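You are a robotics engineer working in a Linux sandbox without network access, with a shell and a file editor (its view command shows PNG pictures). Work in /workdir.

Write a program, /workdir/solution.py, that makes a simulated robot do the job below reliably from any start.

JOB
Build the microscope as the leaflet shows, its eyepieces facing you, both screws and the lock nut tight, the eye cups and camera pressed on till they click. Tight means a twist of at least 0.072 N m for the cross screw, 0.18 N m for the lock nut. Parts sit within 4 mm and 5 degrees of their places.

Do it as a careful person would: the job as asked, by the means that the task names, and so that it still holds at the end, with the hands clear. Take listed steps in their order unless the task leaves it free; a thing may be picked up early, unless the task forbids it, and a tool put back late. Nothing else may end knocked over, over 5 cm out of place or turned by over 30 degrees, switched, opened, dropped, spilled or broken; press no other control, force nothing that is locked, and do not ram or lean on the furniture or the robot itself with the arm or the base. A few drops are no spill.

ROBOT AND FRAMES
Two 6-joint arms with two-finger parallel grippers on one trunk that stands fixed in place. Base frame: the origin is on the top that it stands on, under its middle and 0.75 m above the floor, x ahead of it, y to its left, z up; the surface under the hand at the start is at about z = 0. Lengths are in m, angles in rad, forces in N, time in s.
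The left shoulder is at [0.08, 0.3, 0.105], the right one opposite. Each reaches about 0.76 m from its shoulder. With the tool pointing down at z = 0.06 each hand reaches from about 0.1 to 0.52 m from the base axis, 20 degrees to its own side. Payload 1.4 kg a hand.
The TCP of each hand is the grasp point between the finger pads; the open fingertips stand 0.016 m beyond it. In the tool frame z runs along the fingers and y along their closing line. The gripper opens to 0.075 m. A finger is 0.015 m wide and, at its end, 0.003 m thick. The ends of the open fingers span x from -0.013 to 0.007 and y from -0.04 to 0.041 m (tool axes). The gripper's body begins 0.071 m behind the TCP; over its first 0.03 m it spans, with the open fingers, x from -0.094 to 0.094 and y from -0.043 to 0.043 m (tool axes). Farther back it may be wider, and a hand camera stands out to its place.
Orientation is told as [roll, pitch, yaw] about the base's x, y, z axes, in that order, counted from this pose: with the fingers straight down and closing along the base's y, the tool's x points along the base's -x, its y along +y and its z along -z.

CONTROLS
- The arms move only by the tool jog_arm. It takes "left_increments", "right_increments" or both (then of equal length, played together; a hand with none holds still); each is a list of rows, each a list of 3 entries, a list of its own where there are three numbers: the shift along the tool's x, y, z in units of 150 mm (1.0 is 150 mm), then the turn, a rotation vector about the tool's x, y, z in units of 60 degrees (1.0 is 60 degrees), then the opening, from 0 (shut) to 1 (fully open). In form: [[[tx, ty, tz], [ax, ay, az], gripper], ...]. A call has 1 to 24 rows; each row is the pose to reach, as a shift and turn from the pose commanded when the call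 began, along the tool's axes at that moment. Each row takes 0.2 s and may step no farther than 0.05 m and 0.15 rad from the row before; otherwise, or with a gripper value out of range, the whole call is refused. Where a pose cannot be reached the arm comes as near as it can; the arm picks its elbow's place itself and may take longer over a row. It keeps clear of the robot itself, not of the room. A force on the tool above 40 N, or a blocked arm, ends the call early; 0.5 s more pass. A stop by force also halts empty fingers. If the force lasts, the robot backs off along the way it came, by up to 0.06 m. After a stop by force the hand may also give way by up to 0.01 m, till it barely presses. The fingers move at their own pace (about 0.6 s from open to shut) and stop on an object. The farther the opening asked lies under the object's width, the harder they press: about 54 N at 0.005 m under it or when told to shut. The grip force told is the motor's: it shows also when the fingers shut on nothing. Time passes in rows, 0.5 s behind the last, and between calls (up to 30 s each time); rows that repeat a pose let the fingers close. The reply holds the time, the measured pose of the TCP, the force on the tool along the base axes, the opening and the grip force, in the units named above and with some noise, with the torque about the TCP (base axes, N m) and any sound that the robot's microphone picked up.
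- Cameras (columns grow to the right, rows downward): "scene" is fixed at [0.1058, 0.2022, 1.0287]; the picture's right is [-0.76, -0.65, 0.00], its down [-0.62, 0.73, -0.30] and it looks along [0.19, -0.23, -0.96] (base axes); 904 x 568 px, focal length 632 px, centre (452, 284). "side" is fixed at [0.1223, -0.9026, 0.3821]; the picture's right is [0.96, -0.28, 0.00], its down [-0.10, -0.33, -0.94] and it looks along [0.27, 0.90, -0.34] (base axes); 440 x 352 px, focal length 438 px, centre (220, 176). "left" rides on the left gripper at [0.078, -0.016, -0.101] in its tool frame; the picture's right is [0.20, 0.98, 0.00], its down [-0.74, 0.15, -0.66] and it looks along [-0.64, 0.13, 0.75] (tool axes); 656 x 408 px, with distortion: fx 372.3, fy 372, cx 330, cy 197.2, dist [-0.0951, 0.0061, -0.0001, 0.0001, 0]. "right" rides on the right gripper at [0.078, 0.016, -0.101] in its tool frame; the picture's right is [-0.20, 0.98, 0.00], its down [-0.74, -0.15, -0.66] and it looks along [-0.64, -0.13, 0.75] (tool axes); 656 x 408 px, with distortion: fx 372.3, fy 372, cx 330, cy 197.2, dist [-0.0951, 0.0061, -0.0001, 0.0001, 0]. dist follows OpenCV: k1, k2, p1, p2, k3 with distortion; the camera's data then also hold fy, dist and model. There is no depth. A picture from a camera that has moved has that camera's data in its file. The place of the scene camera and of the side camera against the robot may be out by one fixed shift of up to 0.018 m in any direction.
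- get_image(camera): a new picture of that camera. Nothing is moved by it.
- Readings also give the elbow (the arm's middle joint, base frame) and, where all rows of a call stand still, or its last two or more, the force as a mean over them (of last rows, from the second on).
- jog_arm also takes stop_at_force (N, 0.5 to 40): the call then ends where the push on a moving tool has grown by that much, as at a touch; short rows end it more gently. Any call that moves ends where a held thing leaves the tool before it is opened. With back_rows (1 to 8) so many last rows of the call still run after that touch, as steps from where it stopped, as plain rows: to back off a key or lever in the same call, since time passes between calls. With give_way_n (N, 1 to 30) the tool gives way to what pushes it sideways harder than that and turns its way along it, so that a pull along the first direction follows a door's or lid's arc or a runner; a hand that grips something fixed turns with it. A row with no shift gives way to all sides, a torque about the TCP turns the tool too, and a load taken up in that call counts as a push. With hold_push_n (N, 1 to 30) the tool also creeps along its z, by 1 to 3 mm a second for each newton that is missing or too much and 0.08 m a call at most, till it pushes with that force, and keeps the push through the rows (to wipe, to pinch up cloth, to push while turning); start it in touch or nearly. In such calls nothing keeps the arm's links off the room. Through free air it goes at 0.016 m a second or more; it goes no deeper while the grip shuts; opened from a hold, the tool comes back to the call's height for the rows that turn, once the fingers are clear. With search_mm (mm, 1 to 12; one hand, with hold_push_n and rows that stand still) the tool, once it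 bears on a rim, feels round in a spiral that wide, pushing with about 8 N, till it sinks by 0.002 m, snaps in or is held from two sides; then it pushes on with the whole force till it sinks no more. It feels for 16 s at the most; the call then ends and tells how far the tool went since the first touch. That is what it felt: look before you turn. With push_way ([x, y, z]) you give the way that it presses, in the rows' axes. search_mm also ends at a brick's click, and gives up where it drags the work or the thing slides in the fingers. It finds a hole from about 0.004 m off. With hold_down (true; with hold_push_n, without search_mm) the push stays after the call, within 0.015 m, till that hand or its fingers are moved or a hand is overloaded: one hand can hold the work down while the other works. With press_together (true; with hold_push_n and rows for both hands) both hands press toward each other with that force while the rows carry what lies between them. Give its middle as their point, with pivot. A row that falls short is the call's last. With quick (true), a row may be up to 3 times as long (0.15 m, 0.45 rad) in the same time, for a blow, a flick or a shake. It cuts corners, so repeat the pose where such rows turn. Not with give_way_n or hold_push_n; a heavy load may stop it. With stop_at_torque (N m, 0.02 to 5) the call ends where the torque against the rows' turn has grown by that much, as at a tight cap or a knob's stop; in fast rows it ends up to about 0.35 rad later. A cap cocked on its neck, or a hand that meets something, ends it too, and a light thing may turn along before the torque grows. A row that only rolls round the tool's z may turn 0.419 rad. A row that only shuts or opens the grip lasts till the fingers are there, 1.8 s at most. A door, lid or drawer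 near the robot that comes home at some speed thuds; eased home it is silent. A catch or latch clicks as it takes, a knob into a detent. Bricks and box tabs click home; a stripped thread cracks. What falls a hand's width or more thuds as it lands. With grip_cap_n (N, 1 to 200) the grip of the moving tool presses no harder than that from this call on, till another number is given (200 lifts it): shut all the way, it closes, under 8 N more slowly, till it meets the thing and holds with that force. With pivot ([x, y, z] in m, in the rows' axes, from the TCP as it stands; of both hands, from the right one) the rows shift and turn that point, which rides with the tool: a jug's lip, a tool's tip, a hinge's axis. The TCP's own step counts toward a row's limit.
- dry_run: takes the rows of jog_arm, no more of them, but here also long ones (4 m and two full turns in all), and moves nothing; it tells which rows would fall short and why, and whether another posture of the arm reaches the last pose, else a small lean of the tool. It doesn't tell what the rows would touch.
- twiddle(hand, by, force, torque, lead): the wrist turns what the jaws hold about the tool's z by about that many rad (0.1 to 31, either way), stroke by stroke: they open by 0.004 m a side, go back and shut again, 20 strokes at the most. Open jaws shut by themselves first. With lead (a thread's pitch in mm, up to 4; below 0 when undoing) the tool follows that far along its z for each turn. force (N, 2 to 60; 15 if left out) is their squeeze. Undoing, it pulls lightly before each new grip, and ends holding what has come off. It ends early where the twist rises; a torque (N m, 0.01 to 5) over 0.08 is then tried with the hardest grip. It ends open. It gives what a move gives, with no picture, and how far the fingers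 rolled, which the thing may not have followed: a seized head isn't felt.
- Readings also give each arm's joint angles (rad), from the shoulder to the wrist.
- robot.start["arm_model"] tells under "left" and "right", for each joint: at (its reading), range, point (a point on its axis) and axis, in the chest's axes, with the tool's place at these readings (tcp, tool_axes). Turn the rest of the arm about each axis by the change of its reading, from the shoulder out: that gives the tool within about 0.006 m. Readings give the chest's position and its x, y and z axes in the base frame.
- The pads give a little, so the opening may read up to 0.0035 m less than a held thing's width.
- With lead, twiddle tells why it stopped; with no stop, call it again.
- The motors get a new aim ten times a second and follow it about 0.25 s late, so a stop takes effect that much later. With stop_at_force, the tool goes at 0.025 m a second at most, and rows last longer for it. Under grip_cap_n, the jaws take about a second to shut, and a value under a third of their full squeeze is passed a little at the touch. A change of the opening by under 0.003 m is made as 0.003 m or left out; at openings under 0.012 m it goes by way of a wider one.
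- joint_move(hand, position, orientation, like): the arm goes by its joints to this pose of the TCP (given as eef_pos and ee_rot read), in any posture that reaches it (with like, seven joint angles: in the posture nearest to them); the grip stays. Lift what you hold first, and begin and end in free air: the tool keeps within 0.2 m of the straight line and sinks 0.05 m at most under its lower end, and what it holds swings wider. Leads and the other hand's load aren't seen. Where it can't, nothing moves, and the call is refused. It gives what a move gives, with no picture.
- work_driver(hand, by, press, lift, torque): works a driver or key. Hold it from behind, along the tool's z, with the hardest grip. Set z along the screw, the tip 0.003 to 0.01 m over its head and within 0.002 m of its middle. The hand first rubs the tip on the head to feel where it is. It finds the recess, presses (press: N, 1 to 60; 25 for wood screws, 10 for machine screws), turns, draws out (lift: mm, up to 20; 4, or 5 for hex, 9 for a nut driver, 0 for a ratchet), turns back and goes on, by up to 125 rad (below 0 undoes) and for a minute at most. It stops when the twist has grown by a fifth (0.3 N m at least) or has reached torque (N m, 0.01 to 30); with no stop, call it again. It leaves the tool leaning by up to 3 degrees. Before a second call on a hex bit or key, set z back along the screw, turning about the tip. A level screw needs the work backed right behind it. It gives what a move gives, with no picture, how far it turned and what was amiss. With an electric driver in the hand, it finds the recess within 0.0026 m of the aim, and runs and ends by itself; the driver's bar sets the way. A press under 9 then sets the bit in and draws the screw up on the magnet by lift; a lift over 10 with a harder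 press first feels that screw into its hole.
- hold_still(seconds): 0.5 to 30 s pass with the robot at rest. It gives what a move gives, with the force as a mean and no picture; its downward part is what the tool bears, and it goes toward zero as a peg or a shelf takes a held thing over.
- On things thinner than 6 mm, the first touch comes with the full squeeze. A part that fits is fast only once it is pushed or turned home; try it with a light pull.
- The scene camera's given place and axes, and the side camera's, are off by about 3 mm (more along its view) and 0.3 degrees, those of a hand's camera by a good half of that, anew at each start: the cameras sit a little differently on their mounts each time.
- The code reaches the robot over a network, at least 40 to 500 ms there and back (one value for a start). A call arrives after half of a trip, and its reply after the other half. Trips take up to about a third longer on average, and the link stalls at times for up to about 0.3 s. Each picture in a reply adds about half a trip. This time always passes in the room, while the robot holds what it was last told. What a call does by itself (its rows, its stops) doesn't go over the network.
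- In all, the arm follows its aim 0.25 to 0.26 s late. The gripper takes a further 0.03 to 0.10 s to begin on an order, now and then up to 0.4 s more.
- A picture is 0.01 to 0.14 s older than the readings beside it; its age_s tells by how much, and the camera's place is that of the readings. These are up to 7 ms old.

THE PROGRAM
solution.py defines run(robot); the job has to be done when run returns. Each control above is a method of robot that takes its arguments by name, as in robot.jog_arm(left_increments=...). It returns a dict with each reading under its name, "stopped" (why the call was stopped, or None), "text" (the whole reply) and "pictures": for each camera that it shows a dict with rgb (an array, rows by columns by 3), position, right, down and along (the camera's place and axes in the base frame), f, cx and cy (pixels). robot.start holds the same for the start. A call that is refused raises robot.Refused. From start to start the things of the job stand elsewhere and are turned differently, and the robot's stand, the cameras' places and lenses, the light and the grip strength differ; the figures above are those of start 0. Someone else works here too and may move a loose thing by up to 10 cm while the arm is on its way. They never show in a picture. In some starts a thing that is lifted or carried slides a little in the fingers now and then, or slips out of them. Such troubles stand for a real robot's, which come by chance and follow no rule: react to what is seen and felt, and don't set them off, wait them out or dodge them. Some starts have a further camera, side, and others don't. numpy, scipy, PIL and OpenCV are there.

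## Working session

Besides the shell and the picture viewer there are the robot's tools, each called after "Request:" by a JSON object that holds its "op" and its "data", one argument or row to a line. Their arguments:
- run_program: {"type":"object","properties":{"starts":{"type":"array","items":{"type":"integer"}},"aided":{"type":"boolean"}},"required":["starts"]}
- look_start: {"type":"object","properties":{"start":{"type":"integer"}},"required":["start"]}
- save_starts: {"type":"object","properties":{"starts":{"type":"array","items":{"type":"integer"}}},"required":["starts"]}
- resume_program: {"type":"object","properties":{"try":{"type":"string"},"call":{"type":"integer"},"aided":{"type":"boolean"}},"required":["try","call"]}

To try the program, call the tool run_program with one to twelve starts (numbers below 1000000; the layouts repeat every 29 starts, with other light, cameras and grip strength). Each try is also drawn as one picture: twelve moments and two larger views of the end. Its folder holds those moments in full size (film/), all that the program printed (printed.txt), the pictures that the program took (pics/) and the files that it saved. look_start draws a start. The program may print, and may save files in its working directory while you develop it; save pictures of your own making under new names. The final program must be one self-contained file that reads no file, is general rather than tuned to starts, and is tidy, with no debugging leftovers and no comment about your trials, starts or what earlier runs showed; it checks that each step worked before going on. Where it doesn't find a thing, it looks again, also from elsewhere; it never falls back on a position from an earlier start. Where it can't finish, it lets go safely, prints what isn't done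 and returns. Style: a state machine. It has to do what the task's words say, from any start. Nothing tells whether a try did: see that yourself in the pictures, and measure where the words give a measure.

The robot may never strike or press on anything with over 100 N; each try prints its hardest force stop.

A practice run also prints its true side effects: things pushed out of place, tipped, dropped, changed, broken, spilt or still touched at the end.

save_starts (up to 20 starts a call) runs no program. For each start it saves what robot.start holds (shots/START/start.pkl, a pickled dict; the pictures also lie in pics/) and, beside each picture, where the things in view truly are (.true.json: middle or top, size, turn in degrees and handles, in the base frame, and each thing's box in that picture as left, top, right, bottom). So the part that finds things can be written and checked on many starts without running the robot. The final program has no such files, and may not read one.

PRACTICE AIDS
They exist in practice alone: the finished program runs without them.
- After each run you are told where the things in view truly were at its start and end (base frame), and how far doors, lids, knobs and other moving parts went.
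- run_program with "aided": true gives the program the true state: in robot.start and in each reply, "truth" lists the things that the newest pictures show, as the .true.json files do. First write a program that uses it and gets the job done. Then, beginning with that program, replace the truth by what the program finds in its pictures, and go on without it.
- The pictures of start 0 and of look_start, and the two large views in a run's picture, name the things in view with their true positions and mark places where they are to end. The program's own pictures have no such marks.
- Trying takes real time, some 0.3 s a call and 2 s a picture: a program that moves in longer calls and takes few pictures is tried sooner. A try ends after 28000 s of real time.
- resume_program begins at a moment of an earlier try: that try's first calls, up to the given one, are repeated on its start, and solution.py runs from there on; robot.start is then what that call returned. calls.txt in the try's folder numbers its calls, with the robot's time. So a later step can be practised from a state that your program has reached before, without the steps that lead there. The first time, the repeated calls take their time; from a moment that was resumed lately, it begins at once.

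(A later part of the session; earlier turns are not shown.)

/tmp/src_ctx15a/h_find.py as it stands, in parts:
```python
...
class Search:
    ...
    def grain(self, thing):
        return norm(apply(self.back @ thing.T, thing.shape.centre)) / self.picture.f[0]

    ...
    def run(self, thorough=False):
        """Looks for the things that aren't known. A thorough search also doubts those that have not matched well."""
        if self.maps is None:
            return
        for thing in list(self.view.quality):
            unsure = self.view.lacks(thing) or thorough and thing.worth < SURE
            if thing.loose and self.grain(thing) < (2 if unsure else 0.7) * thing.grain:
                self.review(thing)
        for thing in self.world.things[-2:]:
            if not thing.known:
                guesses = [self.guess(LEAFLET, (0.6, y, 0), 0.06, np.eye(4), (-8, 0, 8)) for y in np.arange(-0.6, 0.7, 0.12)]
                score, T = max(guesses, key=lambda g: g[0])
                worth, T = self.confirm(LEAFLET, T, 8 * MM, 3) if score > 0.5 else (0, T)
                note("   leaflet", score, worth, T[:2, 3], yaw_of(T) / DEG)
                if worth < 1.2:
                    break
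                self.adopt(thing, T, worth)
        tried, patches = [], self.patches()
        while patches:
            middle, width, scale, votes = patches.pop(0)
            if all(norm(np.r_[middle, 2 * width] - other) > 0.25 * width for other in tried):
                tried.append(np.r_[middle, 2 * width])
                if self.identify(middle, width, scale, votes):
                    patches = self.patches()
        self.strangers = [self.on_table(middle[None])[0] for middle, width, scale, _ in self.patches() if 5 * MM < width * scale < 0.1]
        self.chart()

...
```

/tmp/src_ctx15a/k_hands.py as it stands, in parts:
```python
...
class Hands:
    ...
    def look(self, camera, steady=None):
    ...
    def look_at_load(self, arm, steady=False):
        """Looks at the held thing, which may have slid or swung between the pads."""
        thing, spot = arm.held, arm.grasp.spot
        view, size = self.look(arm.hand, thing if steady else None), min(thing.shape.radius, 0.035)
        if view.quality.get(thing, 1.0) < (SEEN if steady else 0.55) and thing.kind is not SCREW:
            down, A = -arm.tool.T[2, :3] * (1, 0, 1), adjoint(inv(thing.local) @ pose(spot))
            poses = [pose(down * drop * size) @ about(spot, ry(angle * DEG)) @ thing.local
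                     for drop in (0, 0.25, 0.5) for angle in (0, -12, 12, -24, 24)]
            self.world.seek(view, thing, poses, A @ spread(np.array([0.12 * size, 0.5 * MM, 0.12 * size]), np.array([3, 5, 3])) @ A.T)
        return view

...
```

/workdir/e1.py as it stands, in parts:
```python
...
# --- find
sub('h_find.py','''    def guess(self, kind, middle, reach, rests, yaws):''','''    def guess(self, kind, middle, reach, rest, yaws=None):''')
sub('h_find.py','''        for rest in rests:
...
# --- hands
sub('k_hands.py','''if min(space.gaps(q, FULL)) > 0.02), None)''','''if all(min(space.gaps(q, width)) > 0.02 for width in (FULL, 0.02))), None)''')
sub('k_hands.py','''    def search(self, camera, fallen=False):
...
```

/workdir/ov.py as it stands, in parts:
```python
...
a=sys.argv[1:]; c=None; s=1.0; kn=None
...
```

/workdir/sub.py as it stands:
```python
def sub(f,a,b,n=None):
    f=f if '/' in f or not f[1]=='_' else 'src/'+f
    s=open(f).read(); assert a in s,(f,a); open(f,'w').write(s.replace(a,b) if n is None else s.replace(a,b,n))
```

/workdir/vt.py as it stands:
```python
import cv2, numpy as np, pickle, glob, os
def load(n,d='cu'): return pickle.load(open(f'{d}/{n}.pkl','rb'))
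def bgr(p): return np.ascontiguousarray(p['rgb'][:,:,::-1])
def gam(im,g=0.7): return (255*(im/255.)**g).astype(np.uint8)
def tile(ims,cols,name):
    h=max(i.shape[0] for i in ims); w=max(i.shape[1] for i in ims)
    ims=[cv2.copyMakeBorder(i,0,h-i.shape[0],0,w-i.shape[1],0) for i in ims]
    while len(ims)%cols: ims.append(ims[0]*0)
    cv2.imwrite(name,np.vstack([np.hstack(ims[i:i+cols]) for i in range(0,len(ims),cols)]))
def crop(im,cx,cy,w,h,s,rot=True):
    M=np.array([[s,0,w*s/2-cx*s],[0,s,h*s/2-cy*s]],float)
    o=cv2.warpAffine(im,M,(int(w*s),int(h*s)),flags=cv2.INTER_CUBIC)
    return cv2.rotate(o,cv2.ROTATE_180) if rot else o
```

```bash
cd /workdir; python3 - <<'E'
from sub import sub
sub('h_find.py','            if thing.loose and self.grain(thing) <','            if thing.known and thing.loose and self.grain(thing) <')
E
cat src/l_fit.py; ./lg.sh 78 200 63 1335 1365; ./lg.sh 78 200 75 1500 1520;  ./lg.sh 78 200 78 1280 1300
```

```text
from k_hands import *
# ---------------------------------------------------------------------------------------------
# Fitting a held part into or over its seat.


class Fitting:
    ASIDE = np.array([(0, 0), (0, 0), (0.9, 0), (-0.9, 0), (0, 0.9), (0, -0.9), (0, 0)]) * MM

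    def __init__(self, hands, step, carrier, stance):
        self.hands, self.world, self.step, self.carrier, self.stance = hands, hands.world, step, carrier, stance
        self.arm = hands.arms[stance.hand]
        self.thing, self.view = self.arm.held, None
        self.seat = step.seat @ min(step.kind.turns, key=lambda turn: norm(carrier.T @ step.seat @ turn - stance.T))

    @property
    def axis(self):
        return (self.carrier.T @ self.seat)[:3, 2]

    def goal(self, height, aside=(0, 0)):
        return self.carrier.T @ self.seat @ shift(*aside, height) @ ry(self.step.tilt) @ inv(self.thing.local)

    def offset(self):
        return twist(inv(self.carrier.T @ self.seat) @ self.thing.T)

    def look(self):
        """Near its seat, a part's shadow may be taken for it."""
        self.view = self.hands.look_at_load(self.arm, True)

    def slipped(self):
        slip = twist(self.thing.local @ self.stance.grip.T)
        return norm(slip[:3]) > (3 * MM if self.stance.grip.squash else 7 * MM) or abs(slip[4]) > 12 * DEG

    def look_in_touch(self):
        """The wrist bends under a load, and the part may slide in the fingers."""
        tool = self.arm.tool
        tool.loosen(40 * tool.wobble())
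        self.thing.loosen(loosely(self.thing.shape, 0.4 * MM, 0.7))
        self.carrier.loosen(self.carrier.play / 2)
        self.look()
        tool.loosen(40 * tool.wobble())

    def is_below(self, height):
        """Whether the part is seen to be in line with its seat and lower than a height."""
        self.look_in_touch()
        offset = self.offset()
        note("seen", offset - [0, 0, self.step.depth, 0, 0, 0], self.arm.force, height * 1000)
        strayed = self.carrier.spins and (self.view.lacks(self.carrier, 0.35) or offset[2] < -4 * MM)
        return offset[2] < height and norm(offset[:2]) < 4 * MM and not strayed

    def insert(self):
        arm, step = self.arm, self.step
        self.world.clicked = self.world.thudded = False
        arm.travel(arm.joints_for(self.goal(step.depth + HOVER)))
        view = self.hands.look_at_load(arm)
        note("load", self.thing.kind.name, view.quality.get(self.thing, 0.0), twist(self.thing.local @ self.stance.grip.T))
        if not view.lacks(self.thing, 0.3) and not self.slipped():
            arm.settle(self.goal(step.depth + HOVER), 2 * MM, self.thing.local[:3, 3], self.axis)
            if step.tilt:
                return self.dip()
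            free = arm.force
            for attempt, aside in enumerate(self.ASIDE):
                self.hover(aside)
                if (arm.force - free) @ self.axis > 11:
                    break
                if self.enter(attempt) and self.slide():
                    return
                self.back_off(9 * MM)
                if self.slipped():
                    break
            self.back_off(HOVER)
        if self.slipped():
            raise Trouble("the %s has slid in the fingers" % step.name)
        self.world.refused.append((arm.hand, arm.tool.q))
        raise Trouble("the %s does not go in" % step.name)

    def back_off(self, height):
        self.arm.glide([pose(self.axis * max(self.step.depth + height - self.offset()[2], height / 2)) @ self.arm.tool.T], 4 * MM)
        self.look_in_touch()

    def hover(self, aside):
        arm, depth = self.arm, self.step.depth
        arm.glide([self.goal(depth + 5 * MM, aside)], 4 * MM)
        for k in range(3):
            self.look()
            if k and norm(self.offset()[:2] - aside) < 0.45 * MM:
                break
            arm.settle(self.goal(depth + 2.7 * MM, aside), 0.3 * MM, self.thing.local[:3, 3], self.axis)
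        note("hover", self.offset(), np.sqrt(np.diag(self.thing.doubt(self.carrier))), arm.force)

    def dip(self):
        """Dips the low edge of a flat part into its seat and pushes it against the seat's wall, which centres it."""
        self.hover(np.array([-2.5, 0]) * MM)
        self.arm.keep_aim(self.arm.tool.T)
        self.arm.glide([self.goal(self.step.depth + z * MM, (x * MM, 0)) for x, z in ((-2.5, -0.3), (0, -1.3), (3, -2.5))], 1 * MM)
        self.look_in_touch()
        note("dipped", self.offset(), self.arm.force)

    def enter(self, attempt):
        """Brings the part's end into the seat. A part that stops on the rim is moved round on it, unless the seat would spin."""
        arm, step = self.arm, self.step
        way = min(step.depth - step.short, 5 * MM)
        arm.keep_aim(arm.tool.T)
        arm.glide([pose(self.axis * (step.depth - way - 2 * MM - self.offset()[2])) @ arm.tool.T], 1.5 * MM)
        note("probe", self.offset() - [0, 0, step.depth, 0, 0, 0], arm.force)
        height = step.depth - 0.55 * way
        if self.is_below(height):
            return True
        if self.carrier.spins and self.axis[2] < 0.9 or self.stance.grip.squash:
            return False
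        self.wiggle(2 * MM)
        if self.is_below(height):
            return True
        if self.stance.grip.T[2, 3] < 45 * MM and step.depth > 10.5 * MM or attempt > 4:
            self.feel_round(3)
            return self.is_below(height)
        return False

    def wiggle(self, radius):
        """Moves the part round in small circles under the light push that it has."""
        arm, (x, y) = self.arm, (self.carrier.T @ self.seat)[:3, :2].T
        turns = [(radius * min(k / 6, 1, (19 - k) / 2), k * math.pi / 4) for k in range(1, 20)]
        arm.play([pose(r * (x * math.cos(a) + y * math.sin(a))) @ arm.aim for r, a in turns])
        note("wiggled")

    def feel_round(self, millimetres):
        arm = self.arm
        arm.play([arm.aim] * 2, hold_push_n=6, push_way=(arm.aim[:3, :3].T @ -self.axis).tolist(), search_mm=millimetres)
        arm.aim = arm.told

    def slide(self):
        """Takes the part the rest of the way, and tells whether it got there. A long seat guides the part by itself."""
        arm, step = self.arm, self.step
        while self.offset()[2] > step.short + 0.018:
            height = self.offset()[2]
            arm.glide([pose(-self.axis * min(0.03, height - step.short - 0.008)) @ arm.tool.T], 6 * MM)
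            self.look_in_touch()
            note("slid", self.offset(), arm.force)
            if self.offset()[2] > height - 5 * MM:
                return height < min(0.045, step.depth - 0.02)
        if step.depth > 0.03:
            arm.glide([pose(-self.axis * (self.offset()[2] + 2 * MM)) @ arm.tool.T], 3 * MM)
            self.look_in_touch()
            return True
        if self.offset()[2] > step.short + 8 * MM:
            arm.glide([self.goal(step.short + 5 * MM)], 3 * MM)
            if not self.is_below(step.short + 9 * MM):
                return False
        arm.glide([self.goal(step.short - 2 * MM)], 3 * MM)
        return self.is_below(step.short + (2.5 if not step.clicks else 3.4 if self.axis[2] < 0.9 else 5) * MM)

    def straighten(self):
        """Turns a part that is in its seat to the right heading."""
        for _ in range(3):
            place = apply(self.thing.T, (0, 0, 0))
            self.arm.glide([about(place, nudge(np.r_[0, 0, 0, -self.axis * self.offset()[5]])) @ self.arm.tool.T], 2 * MM)
            self.arm.keep_aim(self.arm.tool.T)
            self.look_in_touch()
            note("straightened", self.offset(), self.arm.force)
            if abs(self.offset()[5]) < 1 * DEG:
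                break

    def let_go(self):
        """A part that spins would be turned by a wrist that springs back, so the hand first eases off."""
        arm, step = self.arm, self.step
        if step.spins:
            arm.glide([pose(self.axis * 0.5 * MM) @ arm.tool.T])
        self.hands.release(arm, self.stance, self.carrier)
        step.place(self.thing, self.carrier)
        self.hands.withdraw(arm, self.stance)


class Pressing:
    """Presses a part that sits on the head home with the fingertips."""

    OPENING, HEIGHT, FORCES = 26 * MM, 22 * MM, (5, 9, 13, 17, 21, 25, 29)

    def __init__(self, hands, step, thing):
        self.hands, self.step, self.thing, self.astray = hands, step, thing, False
        planner = Planner(hands.world, thing)
        stances = [s for s in planner.in_place() if planner.strain(s.hand, s.T @ shift(0, 0, self.HEIGHT) @ self.touching(s)) < math.inf]
        if not stances:
            raise Stuck("no hand has room to press the %s" % step.name)
        stance = min(stances, key=lambda s: s.cost + 10 * max(0.05 - self.room(s), 0) + 2 * abs((s.T @ s.grip.T)[:3, 2] @ thing.parent.T[:3, 0]))
        note("pressing", desc(stance), self.room(stance))
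        self.arm = hands.use(stance.hand)
        thing.relabel(stance.T)
        self.touch = self.touching(stance)

    def touching(self, stance):
        """The tool's pose against the part when the fingertips lie on its top."""
        corners = apply(stance.grip.T, TIP_CORNERS)
        tip = np.average(corners, 0, np.exp(-corners[:, 2] / MM))
        return pose(UP * self.thing.shape.high[2] - tip) @ stance.grip.T

    def room(self, stance):
        """How far the command stays from the joints' limits in a firm push."""
        tool = self.hands.world.tools[stance.hand]
        q = tool.rough_joints(stance.T @ shift(0, 0, 0.015) @ stance.grip.T)
        return -1.0 if q is None else joint_room(q + tool.leading(q, FINGERTIP, -24 * stance.T[:3, 2]))

    def goal(self, height):
        return self.thing.T @ shift(0, 0, height) @ self.touch

    def look(self):
        tool, head = self.arm.tool, self.thing.parent
        tool.loosen(40 * tool.wobble())
        head.loosen(head.play / 2)
        self.astray = self.hands.look(self.arm.hand).lacks(self.thing, 0.3)

    def run(self):
        """The fingertips creep ahead under the push, so each new try starts farther back."""
        arm, creep = self.arm, np.zeros(3)
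        arm.travel(arm.joints_for(self.goal(self.HEIGHT)), self.OPENING)
        for _ in range(3):
            aside = -creep * min(1, 11 * MM / (norm(creep) + 1e-9))
            for height, tolerance in ((12 * MM, 1.5 * MM), (4 * MM, 0.7 * MM)):
                self.hands.look(arm.hand)
                arm.glide([pose(aside) @ self.goal(height)], 5 * MM)
                arm.settle(pose(aside) @ self.goal(height), tolerance, FINGERTIP, self.thing.T[:3, 2])
            creep = self.push(aside) - aside
            if self.hands.world.clicked or self.astray or norm(creep) < 6 * MM:
                break
        arm.glide([self.goal(self.HEIGHT)])

    def push(self, aside):
        """Pushes harder and harder till the click is heard, and tells where on the part the fingertips were then.

        The push aims at the head's axis, or the head would spin."""
        arm, world = self.arm, self.hands.world
        start, axis, place = pose(aside) @ self.goal(-1 * MM), self.thing.T[:3, 2], self.thing.T[:3, 3]
        inward = unit((self.thing.parent.T[:3, 3] - apply(start, FINGERTIP)) * (1, 1, 0))
        way, against, pushes = inward * norm(axis[:2]) - UP * axis[2], np.zeros(3), []
        for force in self.FORCES:
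            pushes += [arm.command(pose(against) @ start, way * (force - less)) for less in (4, 2, 0)]
            going = arm.play(pushes[-3:] + pushes[-1:] * 2)
            self.look()
            drift, spot = self.thing.T[:3, 3] - place, apply(arm.tool.T - self.goal(0), FINGERTIP)
            drift, spot = (v - axis * (axis @ v) for v in (drift, spot))
            against -= 0.7 * drift
            note("pressed", force, self.step.offset(self.thing), drift * 1000, spot * 1000, arm.force)
            if world.clicked or self.astray or not going or max(norm(drift), norm(spot)) > 10 * MM:
                break
        arm.play(pushes[::-2] + [arm.command(pose(axis * height) @ start) for height in (0, 4 * MM, 10 * MM, 15 * MM)])
        return spot
1337 == right eye cup next=plan t=2301 cpu=151
1337 == right eye cup next=fetch t=2301 cpu=151
1337 errand right eye cup eye cup True r c0.6 l0 w34 h-158 z19 r c1.1 l0 w34 h-9 z19 b0.6 [0.312 -0.4]
1344 grip eye cup 0.0304 [-1.0 0.3 0.2|-0.2 0.2 0.3]
1348   sought eye cup 0.4245 0.5822 [-2.6 0.1 -2.7|-1.4 7.7 0.3]
1348 load eye cup 0.628 [0.9 -1.3 2.7|-3.0 -7.9 -0.6]
1348 TROUBLE the right eye cup has slid in the fingers
1351 load eye cup [-0.0 -0.1 -0.1|-0.5 0.1 -0.1]
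1353 put eye cup [1.0 -0.4 -0.9|-0.4 -0.4 0.3]
1357 == right eye cup next=plan t=2335 cpu=154
1357 == right eye cup next=fetch t=2335 cpu=154
1357 errand right eye cup eye cup True r c0.6 l10 w34 h45^ z19 r c1.1 l10 w34 h-23 z19 b0.5 [0.312 -0.401]
1364 grip eye cup 0.0302 [0.2 -0.2 1.1|0.1 -0.2 0.1]
1505 grip eye cup 0.03 [0.0 0.1 -0.2|0.3 -0.2 -0.1]
1509   sought eye cup 0.5368 0.6986 [-1.3 0.1 -2.2|-0.7 1.7 -0.0]
1509 load eye cup 0.6755 [-1.6 -0.6 2.7|-1.8 -0.2 -0.3]
1509 TROUBLE the right eye cup has slid in the fingers
1512 load eye cup [0.0 -0.0 0.0|0.1 -0.1 0.0]
1514 put eye cup [1.2 0.6 -1.3|0.4 0.1 -0.3]
1518 == right eye cup next=plan t=2426 cpu=161
1518 == right eye cup next=fetch t=2426 cpu=161
1518 errand right eye cup eye cup True r c0.5 l10 w34 h165^ z19 r c1.2 l10 w34 h-14 z19 b0.5 [0.279 -0.524]
1520     rest [4.2e-06 -0.000314 1] 1.769
1520     rest [-3.43e-05 -0.000389 -1] 1.388
1520    rests eye cup 1.821 1.821 [-2.75e-05 1.17e-05 1] [-2.75e-05 1.17e-05 1]
1287    ! stopped in row 1 (right hand): the held thing left the tool
1287 grip eye cup 0.0308 [0.6 0.1 0.2|-0.1 0.1 0.0]
1291 load eye cup 0.7341 [-2.3 -0.9 3.1|-1.9 -1.3 -1.0]
1291 TROUBLE the right eye cup has slid in the fingers
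1294 load eye cup [0.1 -0.2 0.1|-0.9 -0.8 -0.5]
1296 put eye cup [0.0 0.2 -2.3|-0.2 0.3 0.1]
1300 == right eye cup next=plan t=2306 cpu=132
1300 == right eye cup next=fetch t=2306 cpu=132
1300 errand right eye cup eye cup True r c1.0 l27 w34 h30^ z18 r c1.5 l27 w34 h-1^ z18 b0.6 [0.275 -0.521]
```

```bash
cd /workdir; for a in "63 1348 1351" "75 1509 1512" "78 1291 1294"; do set -- $a; python3 ov.py 78_$1 $2 $3 -b -s 2 -c 200,60,300,200 >/dev/null; cp v/a.png /tmp/p$1.png; done; python3 -c "
import cv2,numpy as np
cv2.imwrite('v/a.png',np.vstack([cv2.imread(f'/tmp/p{k}.png') for k in (63,75,78)]))"
```

```text
(no output)
```

View /workdir/v/a.png

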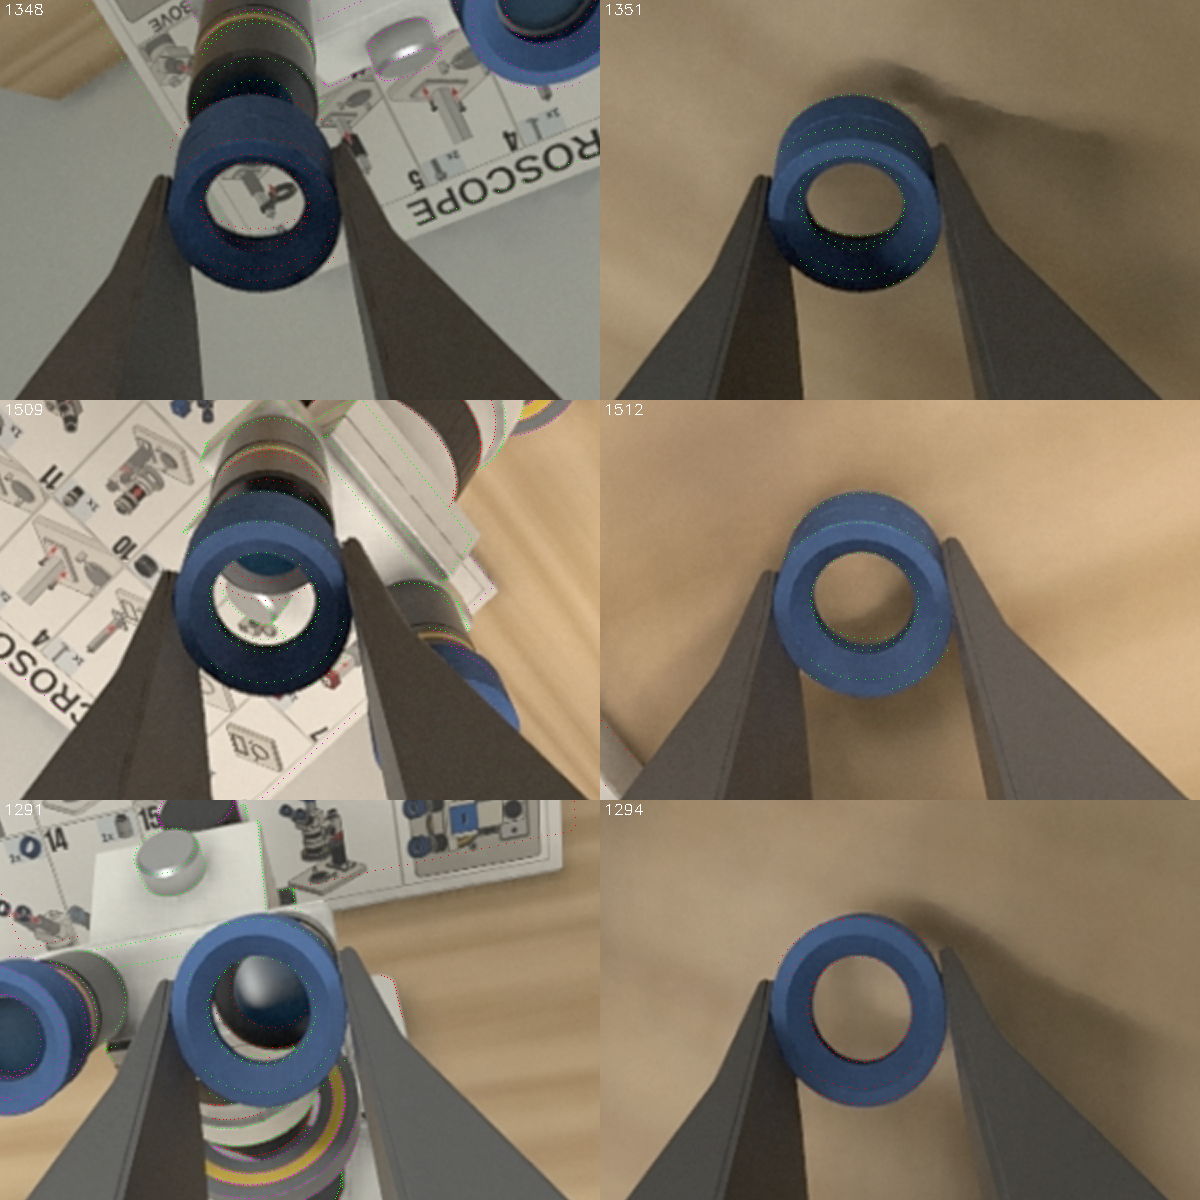

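```bash
cd /workdir; for f in runs/078_*/log.txt runs/068_*/log.txt; do awk -v f=$(echo $f|cut -c6-16) '/errand .* eye cup eye cup True/{if(s)print s; s=f" "$1" "$10; on=1} on&&/ load eye cup 0/{s=s" q"$5" "$6" "$7" "$8" "$9" "$10} on&&/ probe /{s=s" P"} on&&/pressed/{s=s" p"} on&&/snap/{s=s" SNAP"} on&&/TROUBLE/{s=s" T"} /errand camera/{on=0} END{if(s)print s}' $f; done | cut -c1-120
```

```text
078_start58 1500 c0.7 q0.6387 [-0.7 -0.3 -0.5|0.1 0.3 -0.0] P SNAP p
078_start58 1591 c0.6 q0.6886 [-1.4 -0.4 2.0|-0.4 -3.3 0.1] P SNAP p
078_start60 1227 c0.5 q0.5657 [-0.2 0.0 -0.5|-0.0 0.2 -0.0] P SNAP p
078_start60 1296 c1.0 q0.6661 [0.4 0.2 -0.1|-0.1 -0.1 0.0] P SNAP p
078_start63 1268 c0.6 q0.41 [-1.4 -0.0 -2.2|0.0 -0.0 0.0] P SNAP p
078_start63 1315 c0.6 T T
078_start63 1337 c0.6 q0.628 [0.9 -1.3 2.7|-3.0 -7.9 -0.6] T
078_start63 1357 c0.6 q0.4824 [0.4 0.1 -0.8|-0.1 0.4 -0.0] P p SNAP p
078_start71 1200 c0.5 q0.4953 [-0.3 -0.0 0.0|0.0 -0.2 0.0] P SNAP p
078_start71 1242 c1.2 q0.5839 [-0.1 0.3 -0.3|-0.2 -0.1 0.0] P p SNAP p
078_start72 1310 c0.7 q0.6611 [-0.7 -0.1 -0.5|0.0 0.4 0.0] P SNAP p
078_start72 1381 c0.7 q0.6996 [-0.3 0.2 0.0|-0.1 0.6 -0.0] P SNAP p
078_start75 1410 c0.6 q0.5554 [0.1 0.0 -0.2|-0.0 0.1 -0.0] P SNAP p
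078_start75 1458 c0.8 T
078_start75 1497 c0.6 q0.6755 [-1.6 -0.6 2.7|-1.8 -0.2 -0.3] T
078_start75 1518 c0.5 q0.6641 [-0.2 -0.2 -0.4|0.1 -0.2 0.0] P p SNAP p
078_start76 1283 c0.5 q0.7282 [1.0 -0.0 -0.6|-0.0 -0.2 -0.0] P p SNAP p
078_start76 1356 c0.6 q0.594 [0.0 -0.1 -1.0|0.0 -0.2 -0.0] P SNAP p
078_start78 1192 c0.6 q0.6381 [-0.3 -0.2 -0.0|0.1 -0.1 -0.0] P SNAP p
078_start78 1276 c1.0 q0.7341 [-2.3 -0.9 3.1|-1.9 -1.3 -1.0] T
078_start78 1300 c1.0 q0.7692 [-2.0 -1.0 2.4|-3.3 -0.6 -1.7] T
078_start78 1321 c1.0 q0.6964 [-2.8 -1.1 3.3|-1.8 -1.2 -0.9] T
078_start78 1342 c1.0 q0.6101 [0.4 0.2 -0.1|-0.1 -0.0 -0.0] P SNAP p
078_start83 1545 c0.7 q0.6208 [-0.3 -0.0 0.1|-0.0 0.0 0.0] P P SNAP p
078_start83 1639 c0.8 q0.7125 [0.2 0.1 -0.4|-0.1 0.2 -0.0] P SNAP p
068_start11 1310 c0.6 q0.5261 [-0.1 -0.1 -0.2|0.1 0.1 -0.0] P SNAP p
068_start11 1361 c0.7 q0.7316 [-0.6 -0.0 -0.4|-0.0 -0.1 0.0] P SNAP p
068_start18 1418 c0.5 q0.09265 [0.0 0.0 -1.2|0.0 0.3 -0.0] T
068_start18 1438 c0.5 T
068_start18 1769 c0.6 q0.6038 [-0.3 -0.2 -0.9|0.1 0.1 -0.0] P SNAP p T T
068_start26 1395 c0.6 q0.5798 [0.5 -0.2 0.5|0.1 0.4 0.0] P P SNAP p
068_start26 1480 c0.6 q0.6724 [1.1 -0.1 -0.8|0.0 0.1 0.0] P SNAP p
068_start27 1432 c0.5 q0.4846 [0.2 -0.0 -1.2|-0.0 -0.1 0.0] P SNAP p
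068_start27 1481 c0.7 q0.09215 [0.5 -0.0 -0.5|-0.0 -0.2 0.0] T
068_start27 1502 c0.6 T
068_start27 1508 c0.7 q0.8186 [-0.3 0.0 -0.7|0.0 -0.2 0.0] P SNAP p
068_start28 1111 c0.5 q0.5798 [-0.9 -0.8 -1.5|-1.1 -2.0 -0.0] P SNAP p
068_start28 1188 c0.6 q0.5868 [0.3 -0.1 0.0|0.0 -0.3 0.0] P SNAP p
068_start43 1147 c0.7 q0.6255 [-0.3 0.3 -0.1|-0.2 0.1 0.0] P SNAP p
068_start43 1214 c0.7 q0.7054 [-0.7 0.1 -0.1|-0.0 0.1 -0.0] P P SNAP p
068_start46 1303 c0.6 q0.6287 [-0.1 -0.3 0.1|0.1 -0.3 0.0] P SNAP p T T T
068_start6/ 1075 c0.6 q0.6308 [0.5 0.2 -0.7|-0.1 0.2 0.0] P SNAP p
068_start6/ 1115 c1.0 q0.6565 [-0.4 -0.0 0.0|-0.1 0.3 -0.0] P SNAP p
068_start8/ 1124 c0.5 q0.6055 [-0.6 -0.1 -0.9|-0.0 -0.3 0.0] P P T SNAP p
068_start8/ 1220 c0.9 q0.7427 [-0.4 0.0 -0.5|-0.0 -0.2 0.0] P P P P SNAP p
068_start9/ 1071 c0.7 q0.5477 [0.2 0.2 -0.7|-0.1 0.6 -0.0] P SNAP p
068_start9/ 1131 c0.8 q0.7763 [-0.2 0.1 0.6|-0.1 0.3 -0.0] P SNAP p
```

```bash
cd /workdir; for a in "78 1291" "75 1509" "63 1348" "76 1295"; do set -- $a; python3 ov.py 78_$1 $2 -b -s 4.5 -c 270,95,125,120 >/dev/null; cp v/a.png /tmp/p$1.png; done; python3 -c "
import cv2,numpy as np
a=[cv2.imread(f'/tmp/p{k}.png') for k in (78,75,63,76)]
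cv2.imwrite('v/a.png',np.vstack([np.hstack(a[:2]),np.hstack(a[2:])]))"; cat src/b_shape.py | sed -n 1,75p
```

```text
from a_geom import *
# ---------------------------------------------------------------------------------------------
# Shapes are made of boxes and tubes.

WOOD, WHITE, BLACK, GREY, STEEL, RED, BLUE, YELLOW, LENS, PAPER, PINE = range(11)
ALBEDO = np.array([(160, 120, 75), (195, 195, 180), (48, 46, 45), (85, 87, 88), (140, 135, 125),
                   (160, 40, 30), (30, 70, 140), (210, 175, 50), (30, 55, 80), (185, 180, 165),
                   (175, 140, 80)], float)
CORNERS = np.array([(x, y, z) for x in (-1, 1) for y in (-1, 1) for z in (-1, 1)])
WALL_SHADE = np.array([0.74, 0.68, 0.62])


class Solid:
    """A box or a tube along z, perhaps with a hole through it. Sizes are given in millimetres."""

    def __init__(self, colour, z, box=None, d=None, hole=None, bore=None, at=(0, 0), frame=None,
                 bevel=0.0, corner=0.0, weight=1.0, ends=(1, -1)):
        self.colour, self.bevel, self.weight, self.ends = colour, bevel * MM, weight, ends
        self.T = (np.eye(4) if frame is None else frame) @ mm(at[0], at[1], (z[0] + z[1]) / 2)
        self.back = inv(self.T)
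        self.height = (z[1] - z[0]) * MM / 2
        self.round = box is None
        self.outer = np.array((d, d) if self.round else box) * MM / 2
        hole = (bore, bore) if bore else hole
        self.inner = None if hole is None else np.array(hole) * MM / 2
        self.corner = self.outer[0] if self.round else corner * MM
        self.counts = {}
        rim = self.outer * (np.c_[np.cos(np.arange(16) * math.pi / 8), np.sin(np.arange(16) * math.pi / 8)] if self.round else CORNERS[::2, :2])
        self.corners = apply(self.T, [(*p, z) for p in rim for z in (-self.height, self.height)])

    def count(self, key, value):
        return self.counts.setdefault(key, int(round(value)))

    def span(self, o, d, half):
        """Where rays enter and leave the endless prism with these half sizes."""
        if self.round:
            a, b = np.maximum(d[:, 0] ** 2 + d[:, 1] ** 2, 1e-12), d[:, :2] @ o[:2]
            square = b * b - a * (o[:2] @ o[:2] - half[0] ** 2)
            root, met = np.sqrt(np.abs(square)), square > 0
            near, far = (-b - root) / a, (-b + root) / a
        else:
            t0, t1 = (-half - o[:2]) / d[:, :2], (half - o[:2]) / d[:, :2]
            near, far = np.minimum(t0, t1), np.maximum(t0, t1)
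            near, far = np.maximum(near[:, 0], near[:, 1]), np.minimum(far[:, 0], far[:, 1])
            met = near < far
        return np.where(met, near, np.inf), np.where(met, far, -np.inf)

    def hit(self, eye, rays):
        """The depth at which rays meet the solid, and the face: 0 an end, 1 or 2 a wall, 5 or 6 inside."""
        o, d = apply(self.back, eye), rays @ self.T[:3, :3] + 1e-12
        enter, leave = self.span(o, d, self.outer)
        z0, z1 = (-self.height - o[2]) / d[:, 2], (self.height - o[2]) / d[:, 2]
        cap = np.minimum(z0, z1)
        t, far = np.maximum(enter, cap), np.minimum(leave, np.maximum(z0, z1))
        face, half = (enter > cap).astype(int), self.outer
        if self.inner is not None:
            enter, leave = self.span(o, d, self.inner)
            inside = (t > enter) & (t < leave)
            t, face = np.where(inside, leave, t), np.where(inside, 5, face)
            half = np.where(inside[:, None], self.inner, self.outer)
        t = np.where((t < far) & (t > 0), t, np.inf)
        if not self.round:
            p = np.abs(o[:2] + d[:, :2] * np.minimum(t, 9)[:, None])
            if self.corner > 2 * MM:
                over = np.maximum(p - self.outer + self.corner, 0)
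                t = np.where((face == 0) & (np.hypot(over[:, 0], over[:, 1]) > self.corner), np.inf, t)
            p = p / half
            face = face + ((face > 0) & (p[:, 1] > p[:, 0]))
        return t, face

    def distance(self, points):
        """The distance from points to the solid; below 0 inside."""
        p = np.abs(apply(self.back, points))
        z = p[:, 2] - self.height
        if self.round:
```

View /workdir/v/a.png

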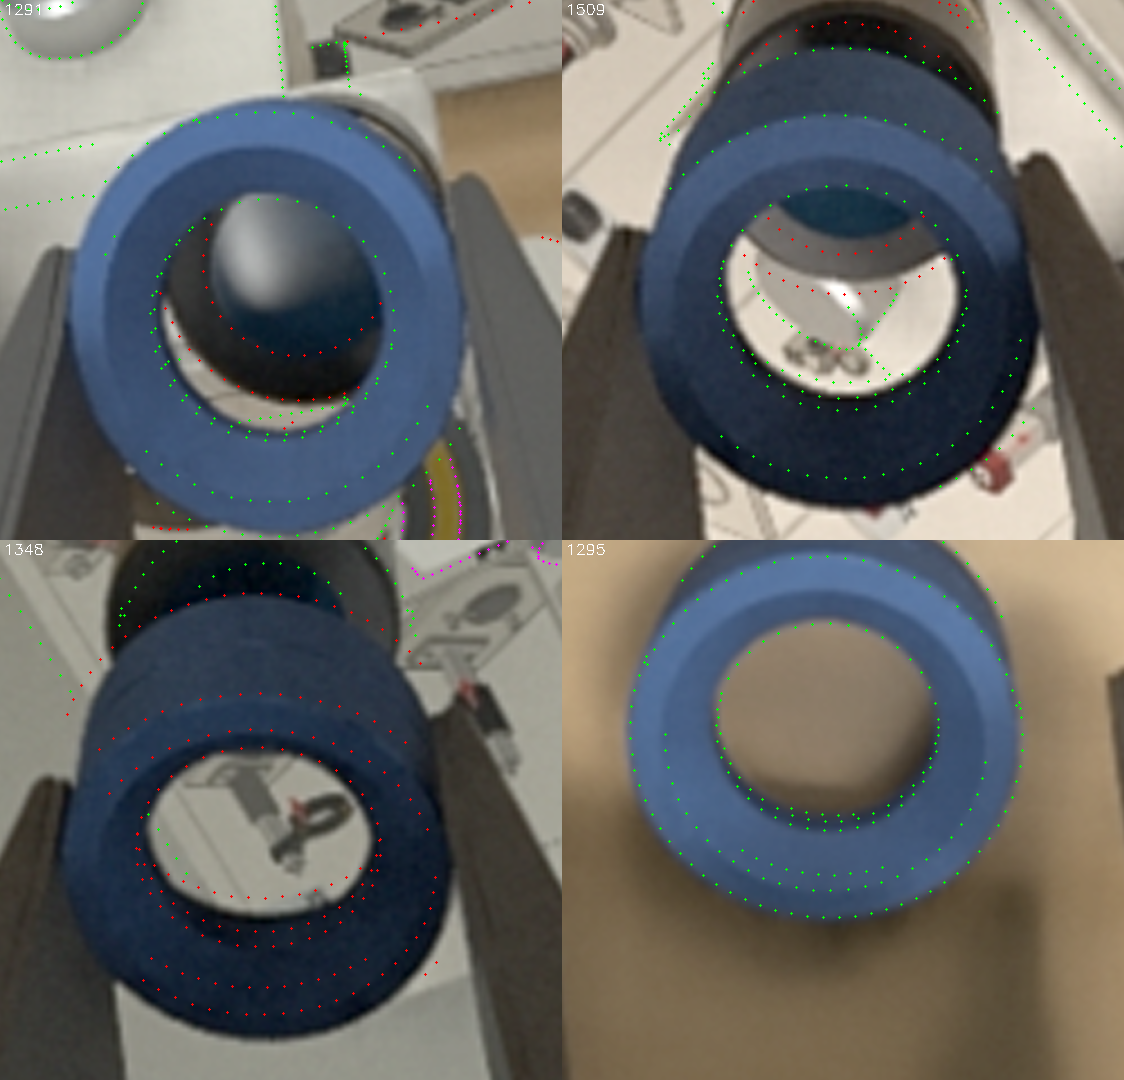

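```bash
cd /workdir; python3 - <<'E'
from sub import sub
sub('k_hands.py','''        """Looks at the held thing, which may have slid or swung between the pads."""
        thing, spot = arm.held, arm.grasp.spot
        view, size = self.look(arm.hand, thing if steady else None), min(thing.shape.radius, 0.035)
        if view.quality.get(thing, 1.0) < (SEEN if steady else 0.55) and thing.kind is not SCREW:''','''        """Looks at the held thing, which may have slid or swung between the pads. A soft one is out of shape and never matches well."""
        thing, spot, soft = arm.held, arm.grasp.spot, arm.grasp.squash > 0
        view, size = self.look(arm.hand, thing if steady or soft else None), min(thing.shape.radius, 0.035)
        if view.quality.get(thing, 1.0) < (0.33 if soft else SEEN if steady else 0.55) and thing.kind is not SCREW:''')
E
./lg.sh 78 190 58 160 235; echo; ./lg.sh 78 190 58 335 400 | grep -v "probe\|wiggled"; echo; ./lg.sh 78 190 58 914 935
```

```text
169 grip column 0.0198 [1.1 -0.3 0.8|0.1 0.2 0.3]
173   sought column 0.4887 0.7707 [-16.5 -3.8 -15.7|-2.7 11.4 0.8]
173 load column [12.8 0.1 7.6|0.7 11.3 -3.1]
177 put column [2.4 -0.2 5.3|-0.2 -0.4 0.1]
178 TROUBLE the column does not come down on the table
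181 load column [-0.5 0.0 0.7|0.1 0.8 0.0]
184 put column [4.2 0.7 5.2|-0.3 -1.1 0.4]
185 TROUBLE the column does not come down on the table
188 load column [-0.0 0.1 0.5|0.2 0.3 -0.0]
190 put column [7.5 -0.5 6.3|0.1 -2.0 0.0]
191 TROUBLE the column does not come down on the table
193   sought column 0.3521 0.3693 [0.0 0.0 0.0|0.0 0.0 0.0]
193 load column [0.0 0.0 -0.0|0.0 -0.0 0.0]
195 put column [3.8 0.6 5.3|0.3 -0.9 -0.3]
196 TROUBLE the column does not come down on the table
198 load column [0.0 0.0 0.1|0.1 0.3 0.0]
200 put column [5.8 0.5 5.6|0.2 -1.6 -0.5]
201 TROUBLE the column does not come down on the table
204 load column [-0.2 0.0 0.3|0.1 0.6 -0.0]
207 put column [3.2 0.5 4.6|-0.1 -0.8 0.3]
208 TROUBLE the column does not come down on the table
212   sought column 0.1966 0.2318 [0.0 0.0 0.0|0.0 0.0 0.0]
212 load column [0.0 -0.0 0.0|-0.0 0.0 -0.0]
214 put column [3.4 2.0 5.0|0.4 -0.6 -0.2]
215 TROUBLE the column does not come down on the table
218 load column [0.0 -0.0 0.1|0.1 -0.7 0.8]
220 put column [5.1 0.5 5.1|0.7 -1.5 -0.5]
221 TROUBLE the column does not come down on the table
222    ! heard: thud / stopped in row 18 (left hand): the held thing left the tool
222 TROUBLE the column is not in its place
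229 == column next=plan t=441 cpu=48
229 == column next=stage t=441 cpu=48
229 == column next=fetch t=441 cpu=49
229 errand column column True r c0.8 l64 w20 h50 z84 r c1.7 l64 w20 h91^ z84 b0.7 [0.383 -0.0592]
231     rest [-8.16e-05 0.998 -0.0627] 1.082
231     rest [0.982 -0.000766 -0.188] 1.539
231    rests column 1.598 1.598 [-0.982 1.16e-05 -0.187] [-0.982 1.16e-05 -0.187]

337 hover [0.2 -1.2 5.6|-0.1 0.0 -0.1] [0.2 0.2 0.7|0.1 0.1 0.1] [1.6 -1.3 -3]
339 seen [0.6 -1.0 1.3|-0.1 -1.0 -0.0] [-1 -3.6 3] 1.35
341 seen [0.7 -1.0 1.2|-0.0 -1.4 0.1] [-3.9 -4 0.7] 1.35
342    ! the right tool went since the first touch: [-0.0003, 0.0011, -0.0005]
343 seen [9.4 1.3 1.5|1.8 -6.9 -0.5] [-4.6 -4.8 10.7] 1.35
359 hover [-0.7 0.8 5.0|0.1 0.2 -0.5] [0.5 0.4 1.0|0.1 0.2 0.4] [4.9 1 0]
361 seen [-0.3 0.9 1.6|0.3 -1.2 -0.2] [-6.4 -2.7 8.1] 1.35
363 seen [0.7 1.0 1.6|0.5 -1.4 -0.1] [-4.3 -0.4 4.3] 1.35
364    ! the right tool went since the first touch: [-0.0006, 0.0017, -0.0028]
365 seen [3.6 0.5 -0.9|-0.3 -2.5 -1.3] [-3.4 6.3 7] 1.35
369 TROUBLE the column does not go in
372 load column [-2.5 2.3 -2.6|0.3 2.2 1.8]
376 put column [-0.5 1.6 1.7|-0.2 0.1 0.2]
380 == column next=plan t=636 cpu=65
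380 == column next=stage t=636 cpu=65
380 == column next=fetch t=636 cpu=66
380 errand column column True r c0.8 l27 w20 h120^ z86 r c1.2 l27 w20 h91^ z86 b0.4 [0.384 -0.059]
383     rest [-0.000159 -0.000222 1] 1.895
383     rest [0.000159 0.000222 1] 1.895
383    rests column 1.944 1.944 [-8.55e-05 4.08e-05 1] [-8.55e-05 4.08e-05 1]
392 grip column 0.0198 [0.6 -0.2 -0.0|-0.1 -0.0 0.3]
396 load column 0.9189 [-1.0 -0.0 0.1|-0.0 -0.0 -0.1]

914 TROUBLE the long spacer has moved
914 == long spacer next=plan t=1583 cpu=107
914 == long spacer next=stage t=1583 cpu=107
914 == long spacer next=fetch t=1583 cpu=108
914 errand long spacer long spacer False l c0.5 l27 w32 h-12 z65 l c0.6 l27 w32 h-30 z65 [0.215 0.15]
920 grip long spacer 0.0312 [0.6 -0.1 0.4|-0.1 0.5 0.1]
923 load long spacer [2.1 0.7 2.0|-1.6 -0.6 -3.5]
927 put long spacer [40.6 -1.6 12.4|-0.7 -8.7 4.9]
928 TROUBLE the long spacer does not come down on the table
930   sought long spacer 0.3282 0.6316 [-32.0 2.5 -0.4|2.2 28.5 0.0]
930 load long spacer [6.0 -0.2 10.2|-0.2 44.2 0.3]
934 put long spacer [3.0 -1.5 3.4|-0.4 -0.6 -0.1]
```

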